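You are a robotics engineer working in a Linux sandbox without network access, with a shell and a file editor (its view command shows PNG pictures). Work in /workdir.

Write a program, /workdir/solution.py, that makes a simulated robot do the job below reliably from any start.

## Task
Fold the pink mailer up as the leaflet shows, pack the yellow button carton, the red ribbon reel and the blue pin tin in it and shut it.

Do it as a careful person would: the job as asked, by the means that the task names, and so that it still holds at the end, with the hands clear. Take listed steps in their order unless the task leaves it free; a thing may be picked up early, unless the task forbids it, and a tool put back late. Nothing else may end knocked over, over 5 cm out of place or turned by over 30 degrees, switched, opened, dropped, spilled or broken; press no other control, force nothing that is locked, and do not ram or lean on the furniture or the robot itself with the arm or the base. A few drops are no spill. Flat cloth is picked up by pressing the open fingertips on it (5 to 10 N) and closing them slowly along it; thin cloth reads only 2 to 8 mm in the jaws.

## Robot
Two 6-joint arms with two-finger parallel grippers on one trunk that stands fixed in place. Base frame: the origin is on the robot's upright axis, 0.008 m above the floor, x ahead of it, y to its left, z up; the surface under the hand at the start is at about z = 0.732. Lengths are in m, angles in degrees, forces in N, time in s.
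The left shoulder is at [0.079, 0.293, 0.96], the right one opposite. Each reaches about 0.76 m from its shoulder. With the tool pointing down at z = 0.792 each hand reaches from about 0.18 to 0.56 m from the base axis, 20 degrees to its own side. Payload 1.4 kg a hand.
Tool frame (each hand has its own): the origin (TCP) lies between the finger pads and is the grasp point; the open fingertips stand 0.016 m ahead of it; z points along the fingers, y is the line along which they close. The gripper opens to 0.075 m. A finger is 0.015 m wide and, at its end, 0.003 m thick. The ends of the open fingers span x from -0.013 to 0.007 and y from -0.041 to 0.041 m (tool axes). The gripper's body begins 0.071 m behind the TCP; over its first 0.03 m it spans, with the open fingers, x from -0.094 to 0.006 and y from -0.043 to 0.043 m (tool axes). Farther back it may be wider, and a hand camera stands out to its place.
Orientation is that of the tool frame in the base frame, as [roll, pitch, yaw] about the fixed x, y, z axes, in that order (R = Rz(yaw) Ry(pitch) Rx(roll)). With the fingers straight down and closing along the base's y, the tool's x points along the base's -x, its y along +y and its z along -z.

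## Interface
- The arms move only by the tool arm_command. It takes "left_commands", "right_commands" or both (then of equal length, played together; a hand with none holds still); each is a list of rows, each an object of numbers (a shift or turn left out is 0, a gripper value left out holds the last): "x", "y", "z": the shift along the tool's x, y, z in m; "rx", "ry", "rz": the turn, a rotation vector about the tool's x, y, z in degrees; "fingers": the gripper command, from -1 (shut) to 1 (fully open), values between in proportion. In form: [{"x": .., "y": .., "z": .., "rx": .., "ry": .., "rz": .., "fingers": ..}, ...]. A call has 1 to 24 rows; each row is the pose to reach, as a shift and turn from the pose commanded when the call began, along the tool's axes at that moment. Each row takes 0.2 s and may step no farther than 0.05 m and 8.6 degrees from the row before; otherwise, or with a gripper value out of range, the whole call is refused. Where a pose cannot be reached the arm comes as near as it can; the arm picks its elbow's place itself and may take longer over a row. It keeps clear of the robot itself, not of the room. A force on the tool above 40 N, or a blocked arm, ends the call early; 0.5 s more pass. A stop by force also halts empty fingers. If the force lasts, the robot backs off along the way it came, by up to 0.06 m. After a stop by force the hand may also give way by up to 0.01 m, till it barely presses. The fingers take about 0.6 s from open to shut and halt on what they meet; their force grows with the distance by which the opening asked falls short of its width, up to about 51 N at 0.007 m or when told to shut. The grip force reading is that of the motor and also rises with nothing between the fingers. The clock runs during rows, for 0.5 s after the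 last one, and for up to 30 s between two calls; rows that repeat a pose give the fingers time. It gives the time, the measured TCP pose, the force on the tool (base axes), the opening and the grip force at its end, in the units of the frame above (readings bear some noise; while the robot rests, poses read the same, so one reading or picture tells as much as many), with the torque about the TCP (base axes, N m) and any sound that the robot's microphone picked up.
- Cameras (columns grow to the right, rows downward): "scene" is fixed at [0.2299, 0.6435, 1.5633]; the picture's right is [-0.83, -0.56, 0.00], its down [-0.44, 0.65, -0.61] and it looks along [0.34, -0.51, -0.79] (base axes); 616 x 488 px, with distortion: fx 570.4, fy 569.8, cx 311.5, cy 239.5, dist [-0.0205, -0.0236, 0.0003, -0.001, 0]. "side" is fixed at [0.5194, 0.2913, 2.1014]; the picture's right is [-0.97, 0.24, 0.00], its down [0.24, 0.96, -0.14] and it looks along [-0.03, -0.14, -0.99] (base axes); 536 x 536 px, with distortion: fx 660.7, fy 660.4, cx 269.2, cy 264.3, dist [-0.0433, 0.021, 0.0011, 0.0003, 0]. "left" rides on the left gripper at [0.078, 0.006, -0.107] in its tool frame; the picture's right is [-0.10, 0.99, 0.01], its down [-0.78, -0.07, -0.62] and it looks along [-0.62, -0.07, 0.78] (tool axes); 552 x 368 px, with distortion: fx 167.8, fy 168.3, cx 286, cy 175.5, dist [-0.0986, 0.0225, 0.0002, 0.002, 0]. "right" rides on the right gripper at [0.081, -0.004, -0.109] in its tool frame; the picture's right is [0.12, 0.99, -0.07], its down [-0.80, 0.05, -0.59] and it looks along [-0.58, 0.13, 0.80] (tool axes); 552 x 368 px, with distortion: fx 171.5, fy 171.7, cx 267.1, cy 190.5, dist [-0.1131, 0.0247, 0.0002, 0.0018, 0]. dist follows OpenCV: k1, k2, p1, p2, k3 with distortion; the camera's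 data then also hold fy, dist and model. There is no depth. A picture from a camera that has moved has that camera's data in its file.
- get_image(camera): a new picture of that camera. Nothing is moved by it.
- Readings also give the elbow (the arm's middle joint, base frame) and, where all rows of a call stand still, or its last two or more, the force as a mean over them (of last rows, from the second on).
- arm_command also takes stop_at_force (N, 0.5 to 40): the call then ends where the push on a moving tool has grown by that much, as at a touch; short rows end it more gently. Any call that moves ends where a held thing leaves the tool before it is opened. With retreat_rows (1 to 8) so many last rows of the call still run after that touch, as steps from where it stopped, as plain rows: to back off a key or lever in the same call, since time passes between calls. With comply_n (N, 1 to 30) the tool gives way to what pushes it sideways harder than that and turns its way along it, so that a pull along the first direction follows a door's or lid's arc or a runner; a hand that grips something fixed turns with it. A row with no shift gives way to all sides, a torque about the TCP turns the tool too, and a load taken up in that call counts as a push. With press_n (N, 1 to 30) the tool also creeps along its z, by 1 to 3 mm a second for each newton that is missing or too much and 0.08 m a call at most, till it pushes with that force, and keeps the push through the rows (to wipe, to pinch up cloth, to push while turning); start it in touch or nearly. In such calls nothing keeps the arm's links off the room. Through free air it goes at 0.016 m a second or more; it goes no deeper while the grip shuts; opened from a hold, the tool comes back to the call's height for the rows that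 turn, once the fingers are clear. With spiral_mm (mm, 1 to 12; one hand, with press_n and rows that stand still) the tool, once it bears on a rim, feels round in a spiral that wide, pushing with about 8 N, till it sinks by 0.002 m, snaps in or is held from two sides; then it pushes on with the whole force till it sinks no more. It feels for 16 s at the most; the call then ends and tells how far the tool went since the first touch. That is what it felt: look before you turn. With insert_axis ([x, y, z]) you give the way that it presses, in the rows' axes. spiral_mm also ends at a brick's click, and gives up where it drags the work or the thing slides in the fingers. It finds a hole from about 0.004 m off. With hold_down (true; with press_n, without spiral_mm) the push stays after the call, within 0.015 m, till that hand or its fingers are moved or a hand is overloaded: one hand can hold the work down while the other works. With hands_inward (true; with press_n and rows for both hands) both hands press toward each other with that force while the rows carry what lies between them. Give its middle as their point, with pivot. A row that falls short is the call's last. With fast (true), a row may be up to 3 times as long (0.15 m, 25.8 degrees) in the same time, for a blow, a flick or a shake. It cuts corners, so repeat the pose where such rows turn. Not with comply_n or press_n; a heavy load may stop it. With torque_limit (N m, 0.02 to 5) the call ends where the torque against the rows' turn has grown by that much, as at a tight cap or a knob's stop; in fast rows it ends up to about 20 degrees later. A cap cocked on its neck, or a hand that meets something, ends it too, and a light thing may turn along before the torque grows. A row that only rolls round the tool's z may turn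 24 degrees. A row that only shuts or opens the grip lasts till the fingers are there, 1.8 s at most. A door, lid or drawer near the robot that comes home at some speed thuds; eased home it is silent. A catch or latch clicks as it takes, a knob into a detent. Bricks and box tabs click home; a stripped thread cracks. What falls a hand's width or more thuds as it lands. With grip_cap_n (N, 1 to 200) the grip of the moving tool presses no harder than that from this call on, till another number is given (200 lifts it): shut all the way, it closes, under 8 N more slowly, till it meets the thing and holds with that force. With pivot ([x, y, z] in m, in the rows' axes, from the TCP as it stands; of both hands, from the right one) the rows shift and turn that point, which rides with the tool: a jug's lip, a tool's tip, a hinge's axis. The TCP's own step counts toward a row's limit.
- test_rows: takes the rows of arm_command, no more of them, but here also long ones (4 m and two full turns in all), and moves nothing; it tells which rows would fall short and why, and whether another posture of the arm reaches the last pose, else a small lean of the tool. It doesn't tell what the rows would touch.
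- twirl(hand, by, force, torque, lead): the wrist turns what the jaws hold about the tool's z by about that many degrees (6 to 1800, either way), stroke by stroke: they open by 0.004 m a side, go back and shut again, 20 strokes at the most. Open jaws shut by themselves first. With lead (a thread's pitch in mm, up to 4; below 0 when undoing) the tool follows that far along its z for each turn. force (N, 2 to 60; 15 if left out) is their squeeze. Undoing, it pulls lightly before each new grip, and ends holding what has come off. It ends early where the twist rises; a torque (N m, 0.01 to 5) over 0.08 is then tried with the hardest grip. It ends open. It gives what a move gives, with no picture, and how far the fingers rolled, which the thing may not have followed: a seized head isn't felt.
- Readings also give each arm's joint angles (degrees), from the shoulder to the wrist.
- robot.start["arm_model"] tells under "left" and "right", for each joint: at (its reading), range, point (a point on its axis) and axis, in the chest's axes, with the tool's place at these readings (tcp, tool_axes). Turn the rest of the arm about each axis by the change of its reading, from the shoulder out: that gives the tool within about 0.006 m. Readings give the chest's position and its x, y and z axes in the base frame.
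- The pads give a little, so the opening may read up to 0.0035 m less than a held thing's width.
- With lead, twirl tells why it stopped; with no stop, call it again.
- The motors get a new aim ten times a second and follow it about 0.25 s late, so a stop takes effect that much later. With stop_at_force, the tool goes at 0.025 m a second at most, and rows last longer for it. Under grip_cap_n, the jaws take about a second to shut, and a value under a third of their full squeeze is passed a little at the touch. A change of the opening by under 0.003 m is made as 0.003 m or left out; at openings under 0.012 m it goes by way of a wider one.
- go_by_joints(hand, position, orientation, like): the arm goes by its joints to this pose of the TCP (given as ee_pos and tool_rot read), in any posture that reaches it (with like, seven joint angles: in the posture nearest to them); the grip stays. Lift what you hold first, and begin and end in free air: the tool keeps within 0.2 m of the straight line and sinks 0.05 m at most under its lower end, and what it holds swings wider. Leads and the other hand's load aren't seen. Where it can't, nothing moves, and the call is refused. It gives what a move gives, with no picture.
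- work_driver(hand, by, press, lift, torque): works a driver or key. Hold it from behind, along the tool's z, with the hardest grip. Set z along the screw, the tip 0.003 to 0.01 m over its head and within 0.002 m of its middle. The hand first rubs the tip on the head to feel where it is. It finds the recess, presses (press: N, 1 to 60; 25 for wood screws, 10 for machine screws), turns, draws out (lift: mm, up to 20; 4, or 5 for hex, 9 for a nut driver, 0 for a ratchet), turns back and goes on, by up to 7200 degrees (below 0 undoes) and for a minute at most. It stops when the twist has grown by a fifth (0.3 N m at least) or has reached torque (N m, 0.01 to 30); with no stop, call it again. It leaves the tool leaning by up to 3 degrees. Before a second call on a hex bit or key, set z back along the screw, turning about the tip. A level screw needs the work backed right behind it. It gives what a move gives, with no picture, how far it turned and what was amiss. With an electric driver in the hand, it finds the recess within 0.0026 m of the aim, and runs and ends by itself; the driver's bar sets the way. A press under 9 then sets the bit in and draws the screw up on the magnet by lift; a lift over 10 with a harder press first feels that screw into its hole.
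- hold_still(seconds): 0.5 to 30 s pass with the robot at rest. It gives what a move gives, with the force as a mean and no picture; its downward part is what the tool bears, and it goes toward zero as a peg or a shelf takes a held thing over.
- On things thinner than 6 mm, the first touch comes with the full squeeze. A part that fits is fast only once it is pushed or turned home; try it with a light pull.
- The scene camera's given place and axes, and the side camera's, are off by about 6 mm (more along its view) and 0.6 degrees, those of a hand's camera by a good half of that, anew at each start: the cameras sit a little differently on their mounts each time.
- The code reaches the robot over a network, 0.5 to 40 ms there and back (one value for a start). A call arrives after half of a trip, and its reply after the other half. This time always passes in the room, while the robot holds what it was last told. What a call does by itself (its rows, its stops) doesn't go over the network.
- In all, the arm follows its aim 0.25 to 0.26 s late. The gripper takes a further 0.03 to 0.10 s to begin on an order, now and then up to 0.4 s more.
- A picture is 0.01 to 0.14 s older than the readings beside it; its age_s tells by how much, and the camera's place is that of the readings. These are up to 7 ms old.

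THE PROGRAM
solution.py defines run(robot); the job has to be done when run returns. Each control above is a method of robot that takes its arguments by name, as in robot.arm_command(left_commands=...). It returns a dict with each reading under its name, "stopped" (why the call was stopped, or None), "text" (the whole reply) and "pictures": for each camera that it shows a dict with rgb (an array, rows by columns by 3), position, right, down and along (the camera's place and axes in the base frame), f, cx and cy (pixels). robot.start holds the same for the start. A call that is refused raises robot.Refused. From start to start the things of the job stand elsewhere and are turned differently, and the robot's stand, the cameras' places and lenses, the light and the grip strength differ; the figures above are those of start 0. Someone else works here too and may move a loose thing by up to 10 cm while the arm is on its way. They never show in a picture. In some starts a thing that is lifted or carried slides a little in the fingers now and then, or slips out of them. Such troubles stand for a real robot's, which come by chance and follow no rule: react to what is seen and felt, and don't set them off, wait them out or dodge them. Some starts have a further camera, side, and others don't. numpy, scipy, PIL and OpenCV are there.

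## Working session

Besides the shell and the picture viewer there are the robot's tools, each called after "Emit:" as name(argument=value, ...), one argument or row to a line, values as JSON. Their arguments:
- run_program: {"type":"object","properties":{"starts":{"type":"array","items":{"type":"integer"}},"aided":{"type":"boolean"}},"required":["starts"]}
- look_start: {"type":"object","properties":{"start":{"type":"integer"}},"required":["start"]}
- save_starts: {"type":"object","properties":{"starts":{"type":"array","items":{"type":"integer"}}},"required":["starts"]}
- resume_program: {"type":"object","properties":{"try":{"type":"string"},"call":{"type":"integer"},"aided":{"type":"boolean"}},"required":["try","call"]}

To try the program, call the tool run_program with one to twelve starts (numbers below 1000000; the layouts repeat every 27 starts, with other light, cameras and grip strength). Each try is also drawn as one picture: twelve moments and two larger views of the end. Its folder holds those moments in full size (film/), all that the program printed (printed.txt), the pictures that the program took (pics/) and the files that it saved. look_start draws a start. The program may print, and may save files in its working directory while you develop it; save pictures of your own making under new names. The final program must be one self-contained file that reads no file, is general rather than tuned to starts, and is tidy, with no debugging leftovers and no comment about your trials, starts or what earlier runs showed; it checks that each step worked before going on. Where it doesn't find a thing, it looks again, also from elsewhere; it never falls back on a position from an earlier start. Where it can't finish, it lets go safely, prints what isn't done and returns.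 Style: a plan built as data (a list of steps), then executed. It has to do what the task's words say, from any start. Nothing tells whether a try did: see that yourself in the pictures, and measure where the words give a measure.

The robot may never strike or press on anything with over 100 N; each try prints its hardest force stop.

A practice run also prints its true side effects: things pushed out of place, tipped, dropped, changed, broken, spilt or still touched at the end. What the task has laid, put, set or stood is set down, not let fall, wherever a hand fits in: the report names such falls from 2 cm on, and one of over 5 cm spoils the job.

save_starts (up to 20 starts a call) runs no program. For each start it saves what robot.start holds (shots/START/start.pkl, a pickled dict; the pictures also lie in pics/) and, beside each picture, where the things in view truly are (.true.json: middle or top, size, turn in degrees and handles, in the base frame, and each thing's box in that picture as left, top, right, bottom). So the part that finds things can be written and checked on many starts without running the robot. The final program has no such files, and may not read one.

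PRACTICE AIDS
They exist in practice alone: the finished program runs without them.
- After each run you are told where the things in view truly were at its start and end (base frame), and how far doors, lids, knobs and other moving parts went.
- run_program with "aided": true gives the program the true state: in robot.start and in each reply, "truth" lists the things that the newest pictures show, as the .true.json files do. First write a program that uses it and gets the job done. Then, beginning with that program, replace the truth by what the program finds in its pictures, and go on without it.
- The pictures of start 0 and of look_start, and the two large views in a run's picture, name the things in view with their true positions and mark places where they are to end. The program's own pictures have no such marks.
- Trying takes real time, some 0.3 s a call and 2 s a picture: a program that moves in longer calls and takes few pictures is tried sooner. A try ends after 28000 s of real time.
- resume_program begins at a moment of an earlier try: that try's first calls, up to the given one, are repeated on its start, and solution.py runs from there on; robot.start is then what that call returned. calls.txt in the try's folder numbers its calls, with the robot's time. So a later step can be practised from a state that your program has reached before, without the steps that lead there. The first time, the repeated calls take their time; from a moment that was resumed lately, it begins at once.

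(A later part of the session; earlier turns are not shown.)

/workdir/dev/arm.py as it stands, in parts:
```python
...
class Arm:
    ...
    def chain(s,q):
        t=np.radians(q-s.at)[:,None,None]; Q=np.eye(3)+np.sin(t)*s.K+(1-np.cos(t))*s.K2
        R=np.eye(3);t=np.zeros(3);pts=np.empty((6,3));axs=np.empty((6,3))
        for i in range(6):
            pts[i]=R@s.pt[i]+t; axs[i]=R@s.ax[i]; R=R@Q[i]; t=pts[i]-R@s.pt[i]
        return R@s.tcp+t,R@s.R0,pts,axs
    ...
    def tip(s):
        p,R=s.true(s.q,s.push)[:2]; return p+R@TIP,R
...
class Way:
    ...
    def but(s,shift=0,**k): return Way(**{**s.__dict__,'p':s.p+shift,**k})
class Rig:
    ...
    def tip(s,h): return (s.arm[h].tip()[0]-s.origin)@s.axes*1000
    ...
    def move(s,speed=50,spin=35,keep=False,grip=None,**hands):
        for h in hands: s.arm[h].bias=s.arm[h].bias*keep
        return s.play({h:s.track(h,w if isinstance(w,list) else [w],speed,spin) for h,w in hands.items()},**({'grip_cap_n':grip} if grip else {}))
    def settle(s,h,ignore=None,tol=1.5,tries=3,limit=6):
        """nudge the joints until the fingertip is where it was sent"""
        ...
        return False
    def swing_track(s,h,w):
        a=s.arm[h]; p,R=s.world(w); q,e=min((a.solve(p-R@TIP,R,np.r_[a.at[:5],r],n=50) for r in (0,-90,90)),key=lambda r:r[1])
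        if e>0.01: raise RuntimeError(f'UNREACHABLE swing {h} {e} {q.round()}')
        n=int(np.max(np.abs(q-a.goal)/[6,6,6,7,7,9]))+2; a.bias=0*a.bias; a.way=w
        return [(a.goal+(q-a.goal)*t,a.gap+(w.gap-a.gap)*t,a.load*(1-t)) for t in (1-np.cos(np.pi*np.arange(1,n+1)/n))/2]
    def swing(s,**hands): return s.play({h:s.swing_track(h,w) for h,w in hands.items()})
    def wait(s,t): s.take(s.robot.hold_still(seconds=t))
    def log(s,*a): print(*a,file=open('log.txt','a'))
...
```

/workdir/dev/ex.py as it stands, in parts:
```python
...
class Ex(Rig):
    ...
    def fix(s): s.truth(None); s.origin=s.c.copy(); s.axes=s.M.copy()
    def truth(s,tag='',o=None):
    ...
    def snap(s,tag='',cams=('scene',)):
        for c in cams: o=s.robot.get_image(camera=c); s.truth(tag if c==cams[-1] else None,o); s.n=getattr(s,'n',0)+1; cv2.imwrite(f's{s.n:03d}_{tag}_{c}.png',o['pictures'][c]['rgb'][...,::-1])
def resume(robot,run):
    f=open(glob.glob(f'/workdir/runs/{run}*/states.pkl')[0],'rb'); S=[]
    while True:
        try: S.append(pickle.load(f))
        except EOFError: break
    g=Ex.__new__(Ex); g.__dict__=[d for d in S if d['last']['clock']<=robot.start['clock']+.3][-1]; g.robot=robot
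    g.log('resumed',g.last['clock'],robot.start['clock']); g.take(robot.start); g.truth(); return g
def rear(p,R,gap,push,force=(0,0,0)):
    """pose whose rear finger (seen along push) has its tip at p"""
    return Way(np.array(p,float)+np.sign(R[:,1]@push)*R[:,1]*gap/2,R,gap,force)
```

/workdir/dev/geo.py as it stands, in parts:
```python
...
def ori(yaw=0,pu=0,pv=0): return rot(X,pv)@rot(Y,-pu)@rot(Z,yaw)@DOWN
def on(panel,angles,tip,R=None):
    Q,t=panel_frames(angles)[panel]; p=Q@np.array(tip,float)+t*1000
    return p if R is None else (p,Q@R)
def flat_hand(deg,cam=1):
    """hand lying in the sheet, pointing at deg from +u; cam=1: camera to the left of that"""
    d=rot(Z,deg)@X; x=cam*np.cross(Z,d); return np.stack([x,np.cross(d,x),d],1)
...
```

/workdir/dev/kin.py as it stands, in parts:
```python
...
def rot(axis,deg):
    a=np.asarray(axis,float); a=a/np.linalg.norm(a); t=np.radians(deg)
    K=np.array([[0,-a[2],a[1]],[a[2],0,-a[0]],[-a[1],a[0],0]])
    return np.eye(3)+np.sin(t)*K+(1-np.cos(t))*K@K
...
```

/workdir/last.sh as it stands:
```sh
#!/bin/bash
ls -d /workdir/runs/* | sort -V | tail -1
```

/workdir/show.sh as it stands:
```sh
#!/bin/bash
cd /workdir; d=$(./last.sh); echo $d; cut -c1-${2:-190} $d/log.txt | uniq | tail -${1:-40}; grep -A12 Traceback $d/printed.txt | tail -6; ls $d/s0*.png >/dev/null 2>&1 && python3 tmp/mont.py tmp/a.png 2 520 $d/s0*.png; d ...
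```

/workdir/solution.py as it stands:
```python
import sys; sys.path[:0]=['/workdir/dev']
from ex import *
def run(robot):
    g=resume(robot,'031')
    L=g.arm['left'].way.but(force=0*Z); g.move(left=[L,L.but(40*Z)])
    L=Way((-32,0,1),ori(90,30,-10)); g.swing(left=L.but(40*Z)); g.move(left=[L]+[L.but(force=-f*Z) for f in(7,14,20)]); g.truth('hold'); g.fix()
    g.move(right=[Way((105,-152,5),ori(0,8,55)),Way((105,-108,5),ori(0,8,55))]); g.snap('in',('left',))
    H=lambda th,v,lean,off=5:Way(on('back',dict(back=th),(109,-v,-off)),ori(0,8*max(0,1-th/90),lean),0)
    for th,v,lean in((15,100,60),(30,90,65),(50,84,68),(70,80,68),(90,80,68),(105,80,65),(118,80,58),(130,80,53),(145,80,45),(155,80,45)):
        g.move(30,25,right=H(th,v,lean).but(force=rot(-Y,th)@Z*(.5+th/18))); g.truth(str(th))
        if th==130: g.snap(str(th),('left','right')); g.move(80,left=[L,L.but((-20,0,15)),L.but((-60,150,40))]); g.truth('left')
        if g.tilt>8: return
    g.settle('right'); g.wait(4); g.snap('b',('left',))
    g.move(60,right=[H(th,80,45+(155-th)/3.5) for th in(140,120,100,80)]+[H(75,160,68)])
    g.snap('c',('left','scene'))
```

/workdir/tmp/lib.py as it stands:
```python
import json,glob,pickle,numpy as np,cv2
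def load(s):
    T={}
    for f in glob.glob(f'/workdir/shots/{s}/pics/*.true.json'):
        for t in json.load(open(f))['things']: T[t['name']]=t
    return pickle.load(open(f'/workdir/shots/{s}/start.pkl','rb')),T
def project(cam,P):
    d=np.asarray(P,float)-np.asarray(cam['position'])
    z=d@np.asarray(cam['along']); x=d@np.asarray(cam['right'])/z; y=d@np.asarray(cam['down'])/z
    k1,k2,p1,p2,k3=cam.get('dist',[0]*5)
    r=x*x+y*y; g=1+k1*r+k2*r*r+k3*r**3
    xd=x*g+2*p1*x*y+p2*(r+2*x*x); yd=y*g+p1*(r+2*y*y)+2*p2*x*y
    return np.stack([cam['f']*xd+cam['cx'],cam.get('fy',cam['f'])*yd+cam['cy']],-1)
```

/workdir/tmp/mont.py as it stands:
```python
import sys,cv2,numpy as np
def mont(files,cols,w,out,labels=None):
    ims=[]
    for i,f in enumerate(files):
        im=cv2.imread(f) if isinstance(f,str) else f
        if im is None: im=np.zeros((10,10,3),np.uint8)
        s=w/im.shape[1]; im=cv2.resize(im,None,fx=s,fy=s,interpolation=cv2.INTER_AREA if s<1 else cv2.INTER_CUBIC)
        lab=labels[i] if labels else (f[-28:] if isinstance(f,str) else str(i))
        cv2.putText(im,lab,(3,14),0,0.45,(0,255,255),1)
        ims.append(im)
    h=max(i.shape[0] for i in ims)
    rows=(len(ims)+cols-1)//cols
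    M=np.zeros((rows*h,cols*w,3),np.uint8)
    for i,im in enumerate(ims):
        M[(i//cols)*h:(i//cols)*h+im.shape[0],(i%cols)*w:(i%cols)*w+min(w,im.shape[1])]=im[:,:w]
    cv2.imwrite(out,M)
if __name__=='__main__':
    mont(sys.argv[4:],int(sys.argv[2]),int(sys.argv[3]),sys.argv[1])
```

Emit:
resume_program(
  try="031_start7",
  call=16,
  aided=true,
)

```text
start 7: the program crashed; ended at 25 s after 1 calls; force stops 0; side effects: none; picture: runs/034_start7/film.png
truly, at the start (base frame, m): pink mailer middle [0.348, 0.094, 0.741], turned -79.0 degrees; yellow button carton middle [0.457, -0.227, 0.757], turned 136.0 degrees; pink mailer inside top [0.352, 0.095, 0.742], turned -79.0 degrees; red ribbon reel middle [0.307, -0.225, 0.758], turned 7.0 degrees; blue pin tin middle [0.376, -0.238, 0.756], turned 52.0 degrees; pink mailer front wall middle [0.259, 0.077, 0.741], turned to 0.0 degrees (shut 90.0, open 0.0); pink mailer right front ear middle [0.283, -0.037, 0.741], turned to -0.0 degrees (shut 90.0, open 0.0); notions board middle [0.373, -0.232, 0.744], turned -87.0 degrees; pink mailer right outer wall middle [0.372, -0.028, 0.741], turned to -0.0 degrees (shut 90.0, open 0.0); pink mailer right wall top middle [0.379, -0.063, 0.741], turned to 0.0 degrees (shut 90.0, open 0.0); pink mailer right inner wall middle [0.385, -0.096, 0.741], turned to 0.0 degrees (shut 90.0, open 0.0); pink mailer left front ear middle [0.237, 0.191, 0.741], turned to -0.0 degrees (shut 90.0, open 0.0); pink mailer back wall middle [0.437, 0.112, 0.741], turned to -0.0 degrees (shut 90.0, open 0.0); pink mailer left outer wall middle [0.323, 0.217, 0.741], turned to -0.0 degrees (shut 90.0, open 0.0); pink mailer right back ear middle [0.458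, -0.002, 0.741], turned to 0.0 degrees (shut 90.0, open 0.0); pink mailer left wall top middle [0.316, 0.251, 0.741], turned to 0.0 degrees (shut 90.0, open 0.0)
truly, at the end (base frame, m): pink mailer middle [0.377, 0.096, 0.741], turned -87.0 degrees; yellow button carton middle [0.457, -0.227, 0.757], turned 136.0 degrees; pink mailer inside top [0.381, 0.096, 0.743], turned -87.0 degrees; red ribbon reel middle [0.307, -0.225, 0.758], turned 7.0 degrees; blue pin tin middle [0.376, -0.238, 0.756], turned 52.0 degrees; pink mailer right back ear middle [0.472, -0.013, 0.753], turned to 28.2 degrees (shut 90.0, open 0.0); pink mailer left wall top middle [0.37, 0.255, 0.741], turned to 0.5 degrees (shut 90.0, open 0.0); pink mailer left outer wall middle [0.372, 0.221, 0.741], turned to -0.0 degrees (shut 90.0, open 0.0); pink mailer left inner wall middle [0.369, 0.29, 0.741], turned to -0.0 degrees (shut 90.0, open 0.0); pink mailer right wall top middle [0.385, -0.064, 0.741], turned to 0.1 degrees (shut 90.0, open 0.0); pink mailer right outer wall middle [0.383, -0.029, 0.741], turned to -0.0 degrees (shut 90.0, open 0.0); pink mailer left front ear middle [0.283, 0.208, 0.741], turned to 0.2 degrees (shut 90.0, open 0.0); pink mailer right inner wall middle [0.386, -0.098, 0.741], turned to -0.0 degrees (shut 90.0, open 0.0); pink mailer right lid wing middle [0.562, -0.001, 0.741], turned to 0.0 degrees (shut 90.0, open 0.0); pink mailer left back ear middle [0.461, 0.216, 0.741], turned to 0.1 degrees (shut 90.0, open 0.0); pink mailer back wall middle [0.468, 0.1, 0.741], turned to -0.0 degrees (shut 90.0, open 0.0)
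truly, parts that move: pink mailer front wall turns from 90 (shut) to 0 (open) degrees: 0 at the start, 0 to 0 on the way, 0 at the end; pink mailer right front ear turns from 90 (shut) to 0 (open) degrees: -0 at the start, -0 to -0 on the way, -0 at the end; pink mailer right outer wall turns from 90 (shut) to 0 (open) degrees: -0 at the start, -0 to -0 on the way, -0 at the end; pink mailer right wall top turns from 90 (shut) to 0 (open) degrees: 0 at the start, 0 to 0.1 on the way, 0.1 at the end; pink mailer right inner wall turns from 90 (shut) to 0 (open) degrees: 0 at the start, 0 to 0 on the way, -0 at the end; pink mailer left front ear turns from 90 (shut) to 0 (open) degrees: -0 at the start, -0 to 0.2 on the way, 0.2 at the end; pink mailer back wall turns from 90 (shut) to 0 (open) degrees: -0 at the start, -0 to -0 on the way, -0 at the end; pink mailer left outer wall turns from 90 (shut) to 0 (open) degrees: -0 at the start, -0 to -0 on the way, -0 at the end
Traceback (most recent call last):
  File "solution.py", line 6, in run
    L=Way((-32,0,1),ori(90,30,-10)); g.swing(left=L.but(40*Z)); g.move(left=[L]+[L.but(force=-f*Z) for f in(7,14,20)]); g.truth('hold'); g.fix()
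                                     ~~~~~~~^^^^^^^^^^^^^^^^^^
  File "/workdir/dev/arm.py", line 125, in swing
    def swing(s,**hands): return s.play({h:s.swing_track(h,w) for h,w in hands.items()})
                                           ~~~~~~~~~~~~~^^^^^
  File "/workdir/dev/arm.py", line 122, in swing_track
    if e>0.01: raise RuntimeError(f'UNREACHABLE swing {h} {e} {q.round()}')
               ^^^^^^^^^^^^^^^^^^^^^^^^^^^^^^^^^^^^^^^^^^^^^^^^^^^^^^^^^^^^
RuntimeError: UNREACHABLE swing left 0.0370348623849594 [ 36.  14. 150. -12. 101. 116.]
```

```bash
cd /workdir && ./show.sh
```

```text
/workdir/runs/034_start7
resumed 23.6 23.6
 @24 c 1,-0,0 3,0 bearR=28 | r 87,-137,19 e-3,-5,-4 F1,-1,0 g50
                                     ~~~~~~~^^^^^^^^^^^^^^^^^^
  File "/workdir/dev/arm.py", line 125, in swing
    def swing(s,**hands): return s.play({h:s.swing_track(h,w) for h,w in hands.items()})
                                           ~~~~~~~~~~~~~^^^^^
  File "/workdir/dev/arm.py", line 122, in swing_track
    if e>0.01: raise RuntimeError(f'UNREACHABLE swing {h} {e} {q.round()}')
11:20
```

```bash
cd /workdir && cat > tmp/dry.py <<'E'
import sys,os,pickle,runpy; sys.path[:0]=['/workdir/dev','/workdir/tmp']
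import ex,arm,numpy as np
from lib import load
os.chdir('/tmp')
class Rb:
    start=pickle.load(open('/workdir/runs/005_start7/out.pkl','rb'))[0]
if len(sys.argv)>1: Rb.start['clock']=float(open(f'/workdir/runs/{sys.argv[1]}_start7/calls.txt').read().split('\n')[int(sys.argv[2])-1].split()[1])
def play(s,tracks,**kw):
    for h,tr in tracks.items():
        a=s.arm[h]
        for q,_,l in tr:
            m=np.minimum(q+l-a.rng[:,0],a.rng[:,1]-q-l); x=a.chain(q)[2][3:5]
            if m.min()<2.5 or (x[:,0]<.19).any(): print('near limit',h,q.round(),x[:,0].round(2),a.way.p.round()); break
        a.goal,a.gap,a.load=tr[-1]; a.q=a.goal.copy(); a.width=max(a.gap,2.4)
    return True
ex.Ex.play=play; ex.Ex.snap=ex.Ex.wait=ex.Ex.log=ex.Ex.settle=lambda *a,**k:None
if len(sys.argv)>1: ex.Ex.truth=ex.Ex.take=lambda *a,**k:None
try: runpy.run_path('/workdir/solution.py')['run'](Rb()); print('dry ok')
except RuntimeError as e:
    import traceback; print(e,[f.lineno for f in traceback.extract_tb(e.__traceback__) if 'solution' in f.filename])
E
sed -i 's/ori(90,30,-10)/ori(-90,30,-10)/' solution.py; python3 tmp/dry.py 031 16
```

```text
near limit left [ 40.   4. 160. -11. 103. -50.] [0.2 0.2] [-92. 150.  41.]
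dry ok
```

```bash
cd /workdir && sed -i 's/L.but((-60,150,40))\]/Way((-75,150,25),ori(-90,15,-10)),Way((-50,200,60),ori(-20,5,-15))]/' solution.py; python3 tmp/dry.py 031 16
```

```text
dry ok
```

Emit:
resume_program(
  try="031_start7",
  call=16,
  aided=true,
)

```text
start 7: the program crashed; ended at 38 s after 9 calls; force stops 0; side effects: notions mailer is still touched; picture: runs/035_start7/film.png
truly, at the start (base frame, m): pink mailer middle [0.348, 0.094, 0.741], turned -79.0 degrees; yellow button carton middle [0.457, -0.227, 0.757], turned 136.0 degrees; pink mailer inside top [0.352, 0.095, 0.742], turned -79.0 degrees; red ribbon reel middle [0.307, -0.225, 0.758], turned 7.0 degrees; blue pin tin middle [0.376, -0.238, 0.756], turned 52.0 degrees; pink mailer front wall middle [0.259, 0.077, 0.741], turned to 0.0 degrees (shut 90.0, open 0.0); pink mailer right front ear middle [0.283, -0.037, 0.741], turned to -0.0 degrees (shut 90.0, open 0.0); notions board middle [0.373, -0.232, 0.744], turned -87.0 degrees; pink mailer right outer wall middle [0.372, -0.028, 0.741], turned to -0.0 degrees (shut 90.0, open 0.0); pink mailer right wall top middle [0.379, -0.063, 0.741], turned to 0.0 degrees (shut 90.0, open 0.0); pink mailer right inner wall middle [0.385, -0.096, 0.741], turned to 0.0 degrees (shut 90.0, open 0.0); pink mailer left front ear middle [0.237, 0.191, 0.741], turned to -0.0 degrees (shut 90.0, open 0.0); pink mailer back wall middle [0.437, 0.112, 0.741], turned to -0.0 degrees (shut 90.0, open 0.0); pink mailer left outer wall middle [0.323, 0.217, 0.741], turned to -0.0 degrees (shut 90.0, open 0.0); pink mailer right back ear middle [0.458, -0.002, 0.741], turned to 0.0 degrees (shut 90.0, open 0.0);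 pink mailer left wall top middle [0.316, 0.251, 0.741], turned to 0.0 degrees (shut 90.0, open 0.0)
truly, at the end (base frame, m): pink mailer middle [0.381, 0.11, 0.741], turned -80.0 degrees; yellow button carton middle [0.457, -0.227, 0.757], turned 136.0 degrees; pink mailer inside top [0.385, 0.111, 0.742], turned -80.0 degrees; red ribbon reel middle [0.307, -0.225, 0.758], turned 7.0 degrees; blue pin tin middle [0.376, -0.238, 0.756], turned 52.0 degrees; pink mailer front wall middle [0.292, 0.095, 0.741], turned to 0.1 degrees (shut 90.0, open 0.0); pink mailer right back ear middle [0.488, 0.014, 0.753], turned to 28.2 degrees (shut 90.0, open 0.0); pink mailer right outer wall middle [0.402, -0.013, 0.741], turned to 0.0 degrees (shut 90.0, open 0.0); pink mailer right wall top middle [0.408, -0.047, 0.741], turned to 0.1 degrees (shut 90.0, open 0.0); pink mailer right inner wall middle [0.414, -0.081, 0.741], turned to -0.0 degrees (shut 90.0, open 0.0); pink mailer left front ear middle [0.274, 0.21, 0.741], turned to 0.2 degrees (shut 90.0, open 0.0); pink mailer right front ear middle [0.313, -0.019, 0.741], turned to 0.0 degrees (shut 90.0, open 0.0); pink mailer back wall middle [0.47, 0.126, 0.741], turned to 0.1 degrees (shut 90.0, open 0.0); pink mailer left outer wall middle [0.36, 0.234, 0.741], turned to 0.0 degrees (shut 90.0, open 0.0); pink mailer right lid wing middle [0.576, 0.037, 0.741], turned to 0.1 degrees (shut 90.0, open 0.0); pink mailer left wall top middle [0.354, 0.268, 0.741], turned to 0.5 degrees (shut 90.0, open 0.0)
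truly, parts that move: pink mailer front wall turns from 90 (shut) to 0 (open) degrees: 0 at the start, 0 to 0.1 on the way, 0.1 at the end; pink mailer right front ear turns from 90 (shut) to 0 (open) degrees: -0 at the start, -0 to -0 on the way, 0 at the end; pink mailer right outer wall turns from 90 (shut) to 0 (open) degrees: -0 at the start, -0 to 0.1 on the way, 0 at the end; pink mailer right wall top turns from 90 (shut) to 0 (open) degrees: 0 at the start, 0 to 0.1 on the way, 0.1 at the end; pink mailer right inner wall turns from 90 (shut) to 0 (open) degrees: 0 at the start, 0 to 0 on the way, -0 at the end; pink mailer left front ear turns from 90 (shut) to 0 (open) degrees: -0 at the start, -0 to 0.2 on the way, 0.2 at the end; pink mailer back wall turns from 90 (shut) to 0 (open) degrees: -0 at the start, -0 to 0.1 on the way, 0.1 at the end; pink mailer left outer wall turns from 90 (shut) to 0 (open) degrees: -0 at the start, -0 to -0 on the way, 0 at the end
Traceback (most recent call last):
  File "solution.py", line 10, in run
    g.move(30,25,right=H(th,v,lean).but(force=rot(-Y,th)@Z*(.5+th/18))); g.truth(str(th))
    ~~~~~~^^^^^^^^^^^^^^^^^^^^^^^^^^^^^^^^^^^^^^^^^^^^^^^^^^^^^^^^^^^^^
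  File "/workdir/dev/arm.py", line 109, in move
    return s.play({h:s.track(h,w if isinstance(w,list) else [w],speed,spin) for h,w in hands.items()},**({'grip_cap_n':grip} if grip else {}))
           ~~~~~~^^^^^^^^^^^^^^^^^^^^^^^^^^^^^^^^^^^^^^^^^^^^^^^^^^^^^^^^^^^^^^^^^^^^^^^^^^^^^^^^^^^^^^^^^^^^^^^^^^^^^^^^^^^^^^^^^^^^^^^^^^^^^
  File "/workdir/dev/ex.py", line 25, in play
    if (not r and 'stop_at_force' not in kw) or any('out of reach' in k for k in s.last): s.truth('ABORT'); raise RuntimeError('abort')
                                                                                                            ^^^^^^^^^^^^^^^^^^^^^^^^^^^
RuntimeError: abort
```

```bash
cd /workdir && ./show.sh
```

```text
/workdir/runs/035_start7
resumed 23.6 23.6
 @24 c 1,-0,0 3,0 bearR=28 | r 87,-137,19 e-3,-5,-4 F1,-1,0 g50
hold @30 c 0,0,0 3,0  | l -37,5,-2 e-5,5,-3 F-2,-0,24 g0
in @32 c 3,8,0 7,0 bearR=16 | r 108,-123,16 e3,-15,11 F-5,-9,7 g2
15 @33 c 6,13,0 9,0  | r 115,-113,17 e6,-13,9 F-6,-7,5 g2
30 @34 c 6,15,0 10,0 bearR=27 | r 116,-108,25 e12,-18,5 F0,-9,2 g2
50 @36 c 6,15,0 10,0 bearR=36 | r 116,-102,34 e21,-18,-1 F7,-8,-4 g2
EXTRA {'stopped in row 3 (right hand)': 'the held thing left the tool; the commanded pose is now the measured one'}
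STOPPED stopped in row 3 (right hand): the held thing left the tool; the commanded pose is now the measured one
ABORT @38 c 5,14,0 10,0 bearR=28 | r 59,-67,62 e0,0,0 F0,1,-1 g0
    ~~~~~~^^^^^^^^^^^^^^^^^^^^^^^^^^^^^^^^^^^^^^^^^^^^^^^^^^^^^^^^^^^^^
  File "/workdir/dev/arm.py", line 109, in move
    return s.play({h:s.track(h,w if isinstance(w,list) else [w],speed,spin) for h,w in hands.items()},**({'grip_cap_n':grip} if grip else {}))
           ~~~~~~^^^^^^^^^^^^^^^^^^^^^^^^^^^^^^^^^^^^^^^^^^^^^^^^^^^^^^^^^^^^^^^^^^^^^^^^^^^^^^^^^^^^^^^^^^^^^^^^^^^^^^^^^^^^^^^^^^^^^^^^^^^^^
  File "/workdir/dev/ex.py", line 25, in play
    if (not r and 'stop_at_force' not in kw) or any('out of reach' in k for k in s.last): s.truth('ABORT'); raise RuntimeError('abort')
11:21
```

```bash
cd /workdir && sed -i 's/g.move(right=\[Way((105,-152,5),ori(0,8,55)),/g.move(right=[Way((105,-160,25),ori(0,8,55),40),Way((105,-158,10),ori(0,8,55)),Way((105,-155,5),ori(0,8,55))]); g.move(right=[/' solution.py; python3 tmp/dry.py 031 16
```

```text
dry ok
```

Emit:
resume_program(
  try="031_start7",
  call=16,
  aided=true,
)

```text
start 7: the program ran to its end; ended at 60 s after 27 calls; force stops 0; side effects: none; picture: runs/036_start7/film.png
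truly, at the start (base frame, m): pink mailer middle [0.348, 0.094, 0.741], turned -79.0 degrees; yellow button carton middle [0.457, -0.227, 0.757], turned 136.0 degrees; pink mailer inside top [0.352, 0.095, 0.742], turned -79.0 degrees; red ribbon reel middle [0.307, -0.225, 0.758], turned 7.0 degrees; blue pin tin middle [0.376, -0.238, 0.756], turned 52.0 degrees; pink mailer front wall middle [0.259, 0.077, 0.741], turned to 0.0 degrees (shut 90.0, open 0.0); pink mailer right front ear middle [0.283, -0.037, 0.741], turned to -0.0 degrees (shut 90.0, open 0.0); notions board middle [0.373, -0.232, 0.744], turned -87.0 degrees; pink mailer right outer wall middle [0.372, -0.028, 0.741], turned to -0.0 degrees (shut 90.0, open 0.0); pink mailer right wall top middle [0.379, -0.063, 0.741], turned to 0.0 degrees (shut 90.0, open 0.0); pink mailer right inner wall middle [0.385, -0.096, 0.741], turned to 0.0 degrees (shut 90.0, open 0.0); pink mailer left front ear middle [0.237, 0.191, 0.741], turned to -0.0 degrees (shut 90.0, open 0.0); pink mailer back wall middle [0.437, 0.112, 0.741], turned to -0.0 degrees (shut 90.0, open 0.0); pink mailer left outer wall middle [0.323, 0.217, 0.741], turned to -0.0 degrees (shut 90.0, open 0.0); pink mailer right back ear middle [0.458, -0.002, 0.741], turned to 0.0 degrees (shut 90.0, open 0.0); pink mailer left wall top middle [0.316, 0.251, 0.741], turned to 0.0 degrees (shut 90.0, open 0.0)
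truly, at the end (base frame, m): pink mailer middle [0.379, 0.098, 0.741], turned -87.0 degrees; yellow button carton middle [0.457, -0.227, 0.757], turned 136.0 degrees; pink mailer inside top [0.383, 0.099, 0.743], turned -87.0 degrees; red ribbon reel middle [0.307, -0.225, 0.758], turned 7.0 degrees; blue pin tin middle [0.376, -0.238, 0.756], turned 52.0 degrees; pink mailer right back ear middle [0.473, -0.003, 0.762], turned to 53.1 degrees (shut 90.0, open 0.0); pink mailer left inner wall middle [0.37, 0.292, 0.741], turned to -0.0 degrees (shut 90.0, open 0.0); pink mailer right inner wall middle [0.388, -0.095, 0.741], turned to -0.0 degrees (shut 90.0, open 0.0); pink mailer right wall top middle [0.386, -0.061, 0.741], turned to 0.1 degrees (shut 90.0, open 0.0); pink mailer left wall top middle [0.371, 0.258, 0.741], turned to 0.5 degrees (shut 90.0, open 0.0); pink mailer right outer wall middle [0.384, -0.026, 0.741], turned to -0.0 degrees (shut 90.0, open 0.0); pink mailer left front ear middle [0.284, 0.21, 0.741], turned to 0.2 degrees (shut 90.0, open 0.0); pink mailer left outer wall middle [0.373, 0.223, 0.741], turned to -0.0 degrees (shut 90.0, open 0.0); pink mailer right lid wing middle [0.564, 0.002, 0.741], turned to 0.0 degrees (shut 90.0, open 0.0); pink mailer right front ear middle [0.295, -0.022, 0.741], turned to 0.0 degrees (shut 90.0, open 0.0); pink mailer left back ear middle [0.462, 0.219, 0.741], turned to 0.1 degrees (shut 90.0, open 0.0)
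truly, parts that move: pink mailer front wall turns from 90 (shut) to 0 (open) degrees: 0 at the start, 0 to 0 on the way, 0 at the end; pink mailer right front ear turns from 90 (shut) to 0 (open) degrees: -0 at the start, -0 to -0 on the way, 0 at the end; pink mailer right outer wall turns from 90 (shut) to 0 (open) degrees: -0 at the start, -0 to -0 on the way, -0 at the end; pink mailer right wall top turns from 90 (shut) to 0 (open) degrees: 0 at the start, 0 to 0.1 on the way, 0.1 at the end; pink mailer right inner wall turns from 90 (shut) to 0 (open) degrees: 0 at the start, 0 to 0 on the way, -0 at the end; pink mailer left front ear turns from 90 (shut) to 0 (open) degrees: -0 at the start, -0 to 0.2 on the way, 0.2 at the end; pink mailer back wall turns from 90 (shut) to 0 (open) degrees: -0 at the start, -0 to 0.1 on the way, -0 at the end; pink mailer left outer wall turns from 90 (shut) to 0 (open) degrees: -0 at the start, -0 to -0 on the way, -0 at the end
```

```bash
cd /workdir && sed -i 's/grep -A12 Traceback $d\/printed.txt | tail -6; //' show.sh; ./show.sh
```

```text
/workdir/runs/036_start7
resumed 23.6 23.6
 @24 c 1,-0,0 3,0 bearR=28 | r 87,-137,19 e-3,-5,-4 F1,-1,0 g50
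hold @30 c 0,0,0 3,0  | l -38,5,-2 e-6,5,-3 F-1,-0,23 g0
in @33 c 0,0,0 3,0 bearR=40 | r 106,-109,6 e1,-1,1 F-4,-2,3 g0
15 @34 c 0,0,0 3,0 bearR=45 | r 108,-102,8 e-0,-2,-0 F-3,-3,1 g0
30 @36 c 0,0,0 3,0 bearR=82 | r 104,-95,18 e-0,-5,-3 F0,-3,1 g0
50 @37 c 0,0,0 3,0 bearR=106 | r 84,-79,45 e-11,5,10 F4,-0,-2 g0
70 @38 c 0,0,0 3,0 bearR=109 | r 62,-74,52 e-19,6,7 F3,1,-2 g0
90 @39 c 0,0,0 3,0 bearR=88 | r 37,-75,51 e-27,5,1 F3,0,-2 g0
105 @40 c 0,0,0 3,0 bearR=63 | r 16,-78,38 e-35,2,-11 F3,0,-2 g0
118 @41 c 0,0,0 3,0 bearR=56 | r 1,-81,28 e-39,-1,-18 F4,1,-2 g0
130 @42 c 0,0,0 3,0  | r -13,-88,15 e-44,-8,-26 F3,1,-2 g0
left @48 c 0,0,0 3,0  | l -49,201,59 e1,1,-1 F-1,-0,0 g0
145 @49 c -1,0,0 2,0  | r -21,-95,4 e-42,-15,-29 F-1,-0,-1 g0
155 @50 c -1,0,0 2,0  | r -21,-95,2 e-37,-15,-23 F3,-4,9 g0
b @56 c 2,2,0 3,0  | r 9,-85,16 e-7,-5,-9 F-0,1,-3 g0
c @60 c 2,2,0 3,0 bearR=53 | r 78,-160,45 e1,-0,-2 F-5,1,2 g0
11:22
```

```bash
cd /workdir && cat > solution.py <<'E'
import sys; sys.path[:0]=['/workdir/dev']
from ex import *
def run(robot):
    g=resume(robot,'031')
    L=g.arm['left'].way.but(force=0*Z); g.move(left=[L,L.but(40*Z)])
    L=Way((-30,0,1),ori(-90,30,-10)); g.swing(left=L.but(40*Z)); g.move(left=[L]+[L.but(force=-f*Z) for f in(7,14,22)]); g.truth('hold'); g.fix()
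    P=lambda v,w,lean=25,gap=30,f=(0,0,0):rear((95,-v,w),ori(0,8,lean),gap,Y,f)
    def G(th,lam,eps,gap=0,v=116): return Way(*on('bearR',dict(back=th,bearR=eps),(102,-v,0),flat_hand(180-lam)),gap)
    g.move(30,grip=40,right=[P(130,7,45,50),P(116,10,45,40),G(0,98,45,5),G(0,98,45,0)]); g.truth('pinch')
    g.move(50,25,right=[G(*a) for a in((20,85,42),(45,68,32),(70,57,15),(92,54,-8))]); g.truth('rolled'); g.wait(2)
    g.move(50,25,right=[G(75,54,-4),G(62,54,4,12),G(62,54,4,20).but((15,-50,25))]); g.snap('out',('left',))
    H=lambda th,v,lean,off=5:Way(on('back',dict(back=th),(110,-v,-off)),ori(0,0,lean),0)
    g.move(right=[H(50,160,68,10),H(50,82,68,10)]); g.truth('in')
    for th,v,lean in((70,76,68),(90,74,68),(105,74,65),(118,74,58),(130,74,53),(145,74,48),(155,74,48)):
        g.move(30,25,right=H(th,v,lean).but(force=rot(-Y,th)@Z*min((th-50)/10,th/20))); g.truth(str(th))
        if th==130: g.snap(str(th),('scene',)); g.move(80,left=[L,L.but((-20,0,15)),Way((-75,150,25),ori(-90,15,-10)),Way((-50,200,60),ori(-20,5,-15))]); g.truth('left')
        if g.tilt>8: return
    g.settle('right'); g.wait(4); g.snap('b',('left',))
    g.move(60,right=[H(th,76,48+(155-th)/4) for th in(140,120,100,80)]+[H(75,160,68)])
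    g.snap('c',('scene',))
E
python3 tmp/dry.py 031 16
```

```text
dry ok
```

Emit:
resume_program(
  try="031_start7",
  call=16,
  aided=true,
)

```text
start 7: the program crashed; ended at 42 s after 7 calls; force stops 1, the hardest at 40 N; side effects: notions mailer right back ear is still touched; notions mailer right dust is still touched; picture: runs/037_start7/film.png
truly, at the start (base frame, m): pink mailer middle [0.348, 0.094, 0.741], turned -79.0 degrees; yellow button carton middle [0.457, -0.227, 0.757], turned 136.0 degrees; pink mailer inside top [0.352, 0.095, 0.742], turned -79.0 degrees; red ribbon reel middle [0.307, -0.225, 0.758], turned 7.0 degrees; blue pin tin middle [0.376, -0.238, 0.756], turned 52.0 degrees; pink mailer front wall middle [0.259, 0.077, 0.741], turned to 0.0 degrees (shut 90.0, open 0.0); pink mailer right front ear middle [0.283, -0.037, 0.741], turned to -0.0 degrees (shut 90.0, open 0.0); notions board middle [0.373, -0.232, 0.744], turned -87.0 degrees; pink mailer right outer wall middle [0.372, -0.028, 0.741], turned to -0.0 degrees (shut 90.0, open 0.0); pink mailer right wall top middle [0.379, -0.063, 0.741], turned to 0.0 degrees (shut 90.0, open 0.0); pink mailer right inner wall middle [0.385, -0.096, 0.741], turned to 0.0 degrees (shut 90.0, open 0.0); pink mailer left front ear middle [0.237, 0.191, 0.741], turned to -0.0 degrees (shut 90.0, open 0.0); pink mailer back wall middle [0.437, 0.112, 0.741], turned to -0.0 degrees (shut 90.0, open 0.0); pink mailer left outer wall middle [0.323, 0.217, 0.741], turned to -0.0 degrees (shut 90.0, open 0.0); pink mailer right back ear middle [0.458, -0.002, 0.741], turned to 0.0 degrees (shut 90.0, open 0.0); pink mailer left wall top middle [0.316,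 0.251, 0.741], turned to 0.0 degrees (shut 90.0, open 0.0)
truly, at the end (base frame, m): pink mailer middle [0.376, 0.098, 0.741], turned -85.0 degrees; yellow button carton middle [0.457, -0.227, 0.757], turned 136.0 degrees; pink mailer inside top [0.38, 0.099, 0.743], turned -85.0 degrees; red ribbon reel middle [0.307, -0.225, 0.758], turned 7.0 degrees; blue pin tin middle [0.376, -0.238, 0.756], turned 52.0 degrees; pink mailer right back ear middle [0.454, -0.012, 0.77], turned to -1.4 degrees (shut 90.0, open 0.0); pink mailer front wall middle [0.287, 0.09, 0.742], turned to 1.2 degrees (shut 90.0, open 0.0); pink mailer right lid wing middle [0.482, 0.004, 0.857], turned to -23.6 degrees (shut 90.0, open 0.0); pink mailer right outer wall middle [0.388, -0.026, 0.741], turned to 0.1 degrees (shut 90.0, open 0.0); pink mailer right wall top middle [0.391, -0.061, 0.741], turned to 0.0 degrees (shut 90.0, open 0.0); pink mailer right inner wall middle [0.394, -0.095, 0.741], turned to -0.0 degrees (shut 90.0, open 0.0); pink mailer back wall middle [0.443, 0.104, 0.772], turned to 75.5 degrees (shut 90.0, open 0.0); pink mailer left front ear middle [0.277, 0.206, 0.742], turned to 1.3 degrees (shut 90.0, open 0.0); pink mailer left outer wall middle [0.365, 0.223, 0.741], turned to 0.4 degrees (shut 90.0, open 0.0); pink mailer right front ear middle [0.298, -0.026, 0.742], turned to 0.0 degrees (shut 90.0, open 0.0); pink mailer left back ear middle [0.432, 0.22, 0.77], turned to 0.1 degrees (shut 90.0, open 0.0)
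truly, parts that move: pink mailer front wall turns from 90 (shut) to 0 (open) degrees: 0 at the start, 0 to 1.4 on the way, 1.2 at the end; pink mailer right front ear turns from 90 (shut) to 0 (open) degrees: -0 at the start, -0 to -0 on the way, 0 at the end; pink mailer right outer wall turns from 90 (shut) to 0 (open) degrees: -0 at the start, -0 to 0.1 on the way, 0.1 at the end; pink mailer right wall top turns from 90 (shut) to 0 (open) degrees: 0 at the start, 0 to 0.1 on the way, 0 at the end; pink mailer right inner wall turns from 90 (shut) to 0 (open) degrees: 0 at the start, 0 to 0 on the way, -0 at the end; pink mailer left front ear turns from 90 (shut) to 0 (open) degrees: -0 at the start, -0 to 1.4 on the way, 1.3 at the end; pink mailer back wall turns from 90 (shut) to 0 (open) degrees: -0 at the start, -0 to 93 on the way, 75.5 at the end; pink mailer left outer wall turns from 90 (shut) to 0 (open) degrees: -0 at the start, -0 to 1.7 on the way, 0.4 at the end
Traceback (most recent call last):
  File "solution.py", line 11, in run
    g.move(50,25,right=[G(75,54,-4),G(62,54,4,12),G(62,54,4,20).but((15,-50,25))]); g.snap('out',('left',))
    ~~~~~~^^^^^^^^^^^^^^^^^^^^^^^^^^^^^^^^^^^^^^^^^^^^^^^^^^^^^^^^^^^^^^^^^^^^^^^^
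  File "/workdir/dev/arm.py", line 109, in move
    return s.play({h:s.track(h,w if isinstance(w,list) else [w],speed,spin) for h,w in hands.items()},**({'grip_cap_n':grip} if grip else {}))
           ~~~~~~^^^^^^^^^^^^^^^^^^^^^^^^^^^^^^^^^^^^^^^^^^^^^^^^^^^^^^^^^^^^^^^^^^^^^^^^^^^^^^^^^^^^^^^^^^^^^^^^^^^^^^^^^^^^^^^^^^^^^^^^^^^^^
  File "/workdir/dev/ex.py", line 25, in play
    if (not r and 'stop_at_force' not in kw) or any('out of reach' in k for k in s.last): s.truth('ABORT'); raise RuntimeError('abort')
                                                                                                            ^^^^^^^^^^^^^^^^^^^^^^^^^^^
RuntimeError: abort
```

```bash
cd /workdir && ./show.sh
```

```text
/workdir/runs/037_start7
resumed 23.6 23.6
 @24 c 1,-0,0 3,0 bearR=28 | r 87,-137,19 e-3,-5,-4 F1,-1,0 g50
hold @30 c 0,0,0 3,0  | l -36,6,-4 e-6,6,-5 F-1,0,24 g0
pinch @33 c 0,0,0 3,0 bearR=44 | r 101,-108,18 e-1,1,-0 F-5,0,2 g2
rolled @38 c 5,3,3 6,2 back=92 bearR=-5 lid=3 outerL=2 wingR=-32 | r 68,-112,45 e7,4,2 F3,-2,-6 g2
EXTRA {'stopped in row 5 (left hand)': 'the force on the tool passed its limit at 40 N (the readings are from after the stop); the commanded pose is now the measured one'}
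STOPPED stopped in row 5 (left hand): the force on the tool passed its limit at 40 N (the readings are from after the stop); the commanded pose is now the measured one
ABORT @42 c -1,2,0 5,0 back=76 bearR=-1 wingR=-24 | r 72,-119,37 e0,0,0 F5,-1,1 g3
11:23
```

```bash
cd /workdir && python3 - <<'E'
s=open('dev/arm.py').read()
s=s.replace("    def swing_track(","""    def press(s,h,w,force):
        s.move(**{h:[w]+[w.but(force=-force*f*Z) for f in(.3,.65,1)]}); a=s.arm[h]; a.push*=0; s.play({h:[(a.goal,a.gap,a.load)]})
    def swing_track(""")
open('dev/arm.py','w').write(s)
E
cat > solution.py <<'E'
import sys; sys.path[:0]=['/workdir/dev']
from ex import *
def run(robot):
    g=resume(robot,'031')
    L=g.arm['left'].way.but(force=0*Z); g.move(left=[L,L.but(40*Z)])
    L=Way((-25,-10,1),ori(-90,30,-10)); g.swing(left=L.but(40*Z)); g.press('left',L,20); g.truth('hold'); g.fix()
    H=lambda th,v,lean,off=5:Way(on('back',dict(back=th),(110,-v,-off)),ori(0,8*max(0,1-th/70),lean),0)
    g.move(right=[Way((105,-160,25),ori(0,8,55),40),H(0,158,55,-10),H(0,155,58,-4)]); g.move(right=H(0,104,58,-4)); g.truth('in')
    for th in(15,30,50,70):
        g.move(30,25,right=H(th,103,58+th/7,-5).but(force=rot(-Y,th)@Z*(1+th/20))); g.truth(str(th))
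    g.wait(1); g.log(g.arm['left'].force)
    g.move(right=[H(50,103,68,0),H(33,105,68,5),H(33,80,68,8)]); g.truth('in')
    for th,v,lean in((50,78,68),(70,76,68),(90,74,68),(105,74,65),(118,74,58),(130,74,53),(145,74,48),(155,74,48)):
        g.move(30,25,right=H(th,v,lean).but(force=rot(-Y,th)@Z*min((th-30)/10,th/20))); g.truth(str(th)); g.log(g.arm['left'].force)
        if th==130: g.snap(str(th),('scene',)); g.move(80,left=[L,L.but((-20,0,15)),Way((-75,150,25),ori(-90,15,-10)),Way((-50,200,60),ori(-20,5,-15))]); g.truth('left')
        if g.tilt>8: return
    g.settle('right'); g.wait(4); g.snap('b',('left',))
    g.move(60,right=[H(th,76,48+(155-th)/4) for th in(140,120,100,80)]+[H(75,160,68)])
    g.snap('c',('scene',))
E
python3 tmp/dry.py 031 16
```

```text
dry ok
```

Emit:
resume_program(
  try="031_start7",
  call=16,
  aided=true,
)

```text
start 7: the program ran to its end; ended at 69 s after 30 calls; force stops 0; side effects: none; picture: runs/038_start7/film.png
truly, at the start (base frame, m): pink mailer middle [0.348, 0.094, 0.741], turned -79.0 degrees; yellow button carton middle [0.457, -0.227, 0.757], turned 136.0 degrees; pink mailer inside top [0.352, 0.095, 0.742], turned -79.0 degrees; red ribbon reel middle [0.307, -0.225, 0.758], turned 7.0 degrees; blue pin tin middle [0.376, -0.238, 0.756], turned 52.0 degrees; pink mailer front wall middle [0.259, 0.077, 0.741], turned to 0.0 degrees (shut 90.0, open 0.0); pink mailer right front ear middle [0.283, -0.037, 0.741], turned to -0.0 degrees (shut 90.0, open 0.0); notions board middle [0.373, -0.232, 0.744], turned -87.0 degrees; pink mailer right outer wall middle [0.372, -0.028, 0.741], turned to -0.0 degrees (shut 90.0, open 0.0); pink mailer right wall top middle [0.379, -0.063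, 0.741], turned to 0.0 degrees (shut 90.0, open 0.0); pink mailer right inner wall middle [0.385, -0.096, 0.741], turned to 0.0 degrees (shut 90.0, open 0.0); pink mailer left front ear middle [0.237, 0.191, 0.741], turned to -0.0 degrees (shut 90.0, open 0.0); pink mailer back wall middle [0.437, 0.112, 0.741], turned to -0.0 degrees (shut 90.0, open 0.0); pink mailer left outer wall middle [0.323, 0.217, 0.741], turned to -0.0 degrees (shut 90.0, open 0.0); pink mailer right back ear middle [0.458, -0.002, 0.741], turned to 0.0 degrees (shut 90.0, open 0.0); pink mailer left wall top middle [0.316, 0.251, 0.741], turned to 0.0 degrees (shut 90.0, open 0.0)
truly, at the end (base frame, m): pink mailer middle [0.379, 0.098, 0.741], turned -87.0 degrees; yellow button carton middle [0.457, -0.227, 0.757], turned 136.0 degrees; pink mailer inside top [0.383, 0.098, 0.743], turned -87.0 degrees; red ribbon reel middle [0.307, -0.225, 0.758], turned 7.0 degrees; blue pin tin middle [0.376, -0.238, 0.756], turned 52.0 degrees; pink mailer right back ear middle [0.473, -0.01, 0.754], turned to 29.0 degrees (shut 90.0, open 0.0); pink mailer left inner wall middle [0.37, 0.292, 0.741], turned to -0.0 degrees (shut 90.0, open 0.0); pink mailer right inner wall middle [0.388, -0.096, 0.741], turned to -0.0 degrees (shut 90.0, open 0.0); pink mailer right wall top middle [0.386, -0.061, 0.741], turned to 0.1 degrees (shut 90.0, open 0.0); pink mailer left wall top middle [0.372, 0.258, 0.741], turned to 0.5 degrees (shut 90.0, open 0.0); pink mailer right outer wall middle [0.385, -0.027, 0.741], turned to 0.0 degrees (shut 90.0, open 0.0); pink mailer left front ear middle [0.285, 0.21, 0.741], turned to 0.2 degrees (shut 90.0, open 0.0); pink mailer left outer wall middle [0.373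, 0.223, 0.741], turned to -0.0 degrees (shut 90.0, open 0.0); pink mailer right lid wing middle [0.564, 0.001, 0.741], turned to 0.0 degrees (shut 90.0, open 0.0); pink mailer left back ear middle [0.463, 0.218, 0.741], turned to 0.1 degrees (shut 90.0, open 0.0); pink mailer back wall middle [0.47, 0.102, 0.741], turned to 0.0 degrees (shut 90.0, open 0.0)
truly, parts that move: pink mailer front wall turns from 90 (shut) to 0 (open) degrees: 0 at the start, 0 to 0 on the way, 0 at the end; pink mailer right front ear turns from 90 (shut) to 0 (open) degrees: -0 at the start, -0 to -0 on the way, 0 at the end; pink mailer right outer wall turns from 90 (shut) to 0 (open) degrees: -0 at the start, -0 to -0 on the way, 0 at the end; pink mailer right wall top turns from 90 (shut) to 0 (open) degrees: 0 at the start, 0 to 0.1 on the way, 0.1 at the end; pink mailer right inner wall turns from 90 (shut) to 0 (open) degrees: 0 at the start, 0 to 0 on the way, -0 at the end; pink mailer left front ear turns from 90 (shut) to 0 (open) degrees: -0 at the start, -0 to 0.2 on the way, 0.2 at the end; pink mailer back wall turns from 90 (shut) to 0 (open) degrees: -0 at the start, -0 to 2.4 on the way, 0 at the end; pink mailer left outer wall turns from 90 (shut) to 0 (open) degrees: -0 at the start, -0 to -0 on the way, -0 at the end
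```

```bash
cd /workdir && ./show.sh
```

```text
/workdir/runs/038_start7
resumed 23.6 23.6
 @24 c 1,-0,0 3,0 bearR=28 | r 87,-137,19 e-3,-5,-4 F1,-1,0 g50
hold @30 c 0,0,0 3,0  | l -29,-6,-1 e-4,4,-2 F-3,0,21 g0
in @34 c 0,0,0 3,0 bearR=40 | r 111,-104,3 e1,-0,-1 F-3,-2,2 g0
15 @35 c 0,0,0 3,0 back=2 bearR=48 | r 106,-105,15 e-1,-2,-3 F-1,1,-3 g0
30 @37 c 0,0,0 3,0 bearR=72 | r 98,-103,35 e-3,0,6 F4,-1,-3 g0
50 @38 c 0,0,0 3,0 back=0 bearR=78 | r 77,-101,50 e-11,2,8 F4,0,-3 g0
70 @39 c 0,0,0 3,0 bearR=38 | r 55,-102,55 e-17,1,5 F4,-0,-2 g0
[-1.   0.5 20. ]
in @43 c 0,0,0 3,0 bearR=24 | r 105,-79,21 e-2,1,0 F-4,-2,2 g0
50 @44 c 0,0,0 3,0 bearR=29 | r 88,-74,41 e-8,4,5 F2,2,-2 g0
[-0.8  0.7 20. ]
70 @46 c 0,0,0 3,0  | r 66,-71,51 e-15,5,4 F3,1,-2 g0
[-0.8 -0.2 19.9]
90 @47 c 0,0,0 3,0  | r 41,-70,49 e-23,4,-2 F4,-0,-2 g0
[-2.2  0.2 20.1]
105 @48 c 0,0,0 3,0  | r 23,-71,42 e-28,3,-9 F3,1,-2 g0
[-0.9  0.5 20.1]
118 @49 c 0,0,0 3,0  | r 6,-73,32 e-34,1,-16 F3,1,-2 g0
[-0.6  1.3 19.6]
130 @50 c 0,0,0 3,0  | r -7,-80,19 e-37,-6,-23 F3,1,-1 g0
[-0.8 -0.1 19.8]
130 @50 c 0,0,0 3,0  | r -7,-80,19 e-37,-6,-23 F3,1,-1 g0
left @56 c 0,0,0 3,0  | l -48,202,59 e2,2,-1 F-3,-1,0 g0
145 @57 c 0,0,0 3,0  | r -17,-87,4 e-37,-13,-29 F3,1,-1 g0
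[-1.6 -1.8 -0.3]
155 @58 c 0,1,0 2,0  | r -17,-86,3 e-32,-12,-23 F1,-3,9 g0
[-1.4 -0.4  0.3]
b @65 c 2,2,0 3,0  | r 14,-74,24 e-1,0,-2 F-0,1,-2 g0
c @68 c 2,2,0 3,0  | r 80,-160,48 e3,-0,0 F-4,1,2 g0
11:25
```

```bash
cd /workdir && cat > solution.py <<'E'
import sys; sys.path[:0]=['/workdir/dev']
from ex import *
def run(robot):
    g=resume(robot,'031')
    L=g.arm['left'].way.but(force=0*Z); g.move(left=[L,L.but(40*Z)])
    L=Way((-25,-10,1),ori(-90,30,-10)); g.swing(left=L.but(40*Z)); g.press('left',L,20); g.truth('hold'); g.fix()
    P=lambda v,w,lean=25,gap=30,f=(0,0,0):rear((95,-v,w),ori(0,8,lean),gap,Y,f)
    def G(th,lam,eps,gap=0,v=114): return Way(*on('bearR',dict(back=th,bearR=eps),(102,-v,0),flat_hand(180-lam)),gap)
    g.move(30,grip=25,right=[P(130,7,45,50),P(116,10,45,40),G(0,95,45,5),G(0,95,45,0)]); g.truth('pinch')
    g.move(50,25,right=[G(*a) for a in((20,82,40),(42,68,30),(65,60,18))]); g.truth('rolled'); g.wait(2)
    g.move(50,25,right=[G(50,62,24),G(42,64,26,12),G(42,64,26,20).but((10,-45,25))]); g.snap('out',('left',))
    H=lambda th,v,lean,off=5:Way(on('back',dict(back=th),(110,-v,-off)),ori(0,0,lean),0)
    g.move(right=[H(30,160,66,8).but(gap=15),H(30,160,68,8),H(30,80,68,8)]); g.truth('in')
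    for th,v,lean in((50,76,74),(70,74,74),(90,74,70),(105,74,65),(118,74,58),(130,74,53),(145,74,48),(155,74,48)):
        g.move(30,25,right=H(th,v,lean).but(force=rot(-Y,th)@Z*min((th-30)/8,th/20)+Y*1.5)); g.truth(str(th))
        if th==130: g.snap(str(th),('scene',)); g.move(80,left=[L,L.but((-20,0,15)),Way((-75,150,25),ori(-90,15,-10)),Way((-50,200,60),ori(-20,5,-15))]); g.truth('left')
        if g.tilt>8 or g.tip('right')[0]<H(th,v,lean).p[0]-20: return
    g.settle('right'); g.wait(4); g.snap('b',('left',))
    g.move(60,right=[H(th,76,48+(155-th)/4) for th in(140,120,100,80)]+[H(75,160,68)])
    g.snap('c',('scene',))
E
python3 tmp/dry.py 031 16
```

```text
dry ok
```

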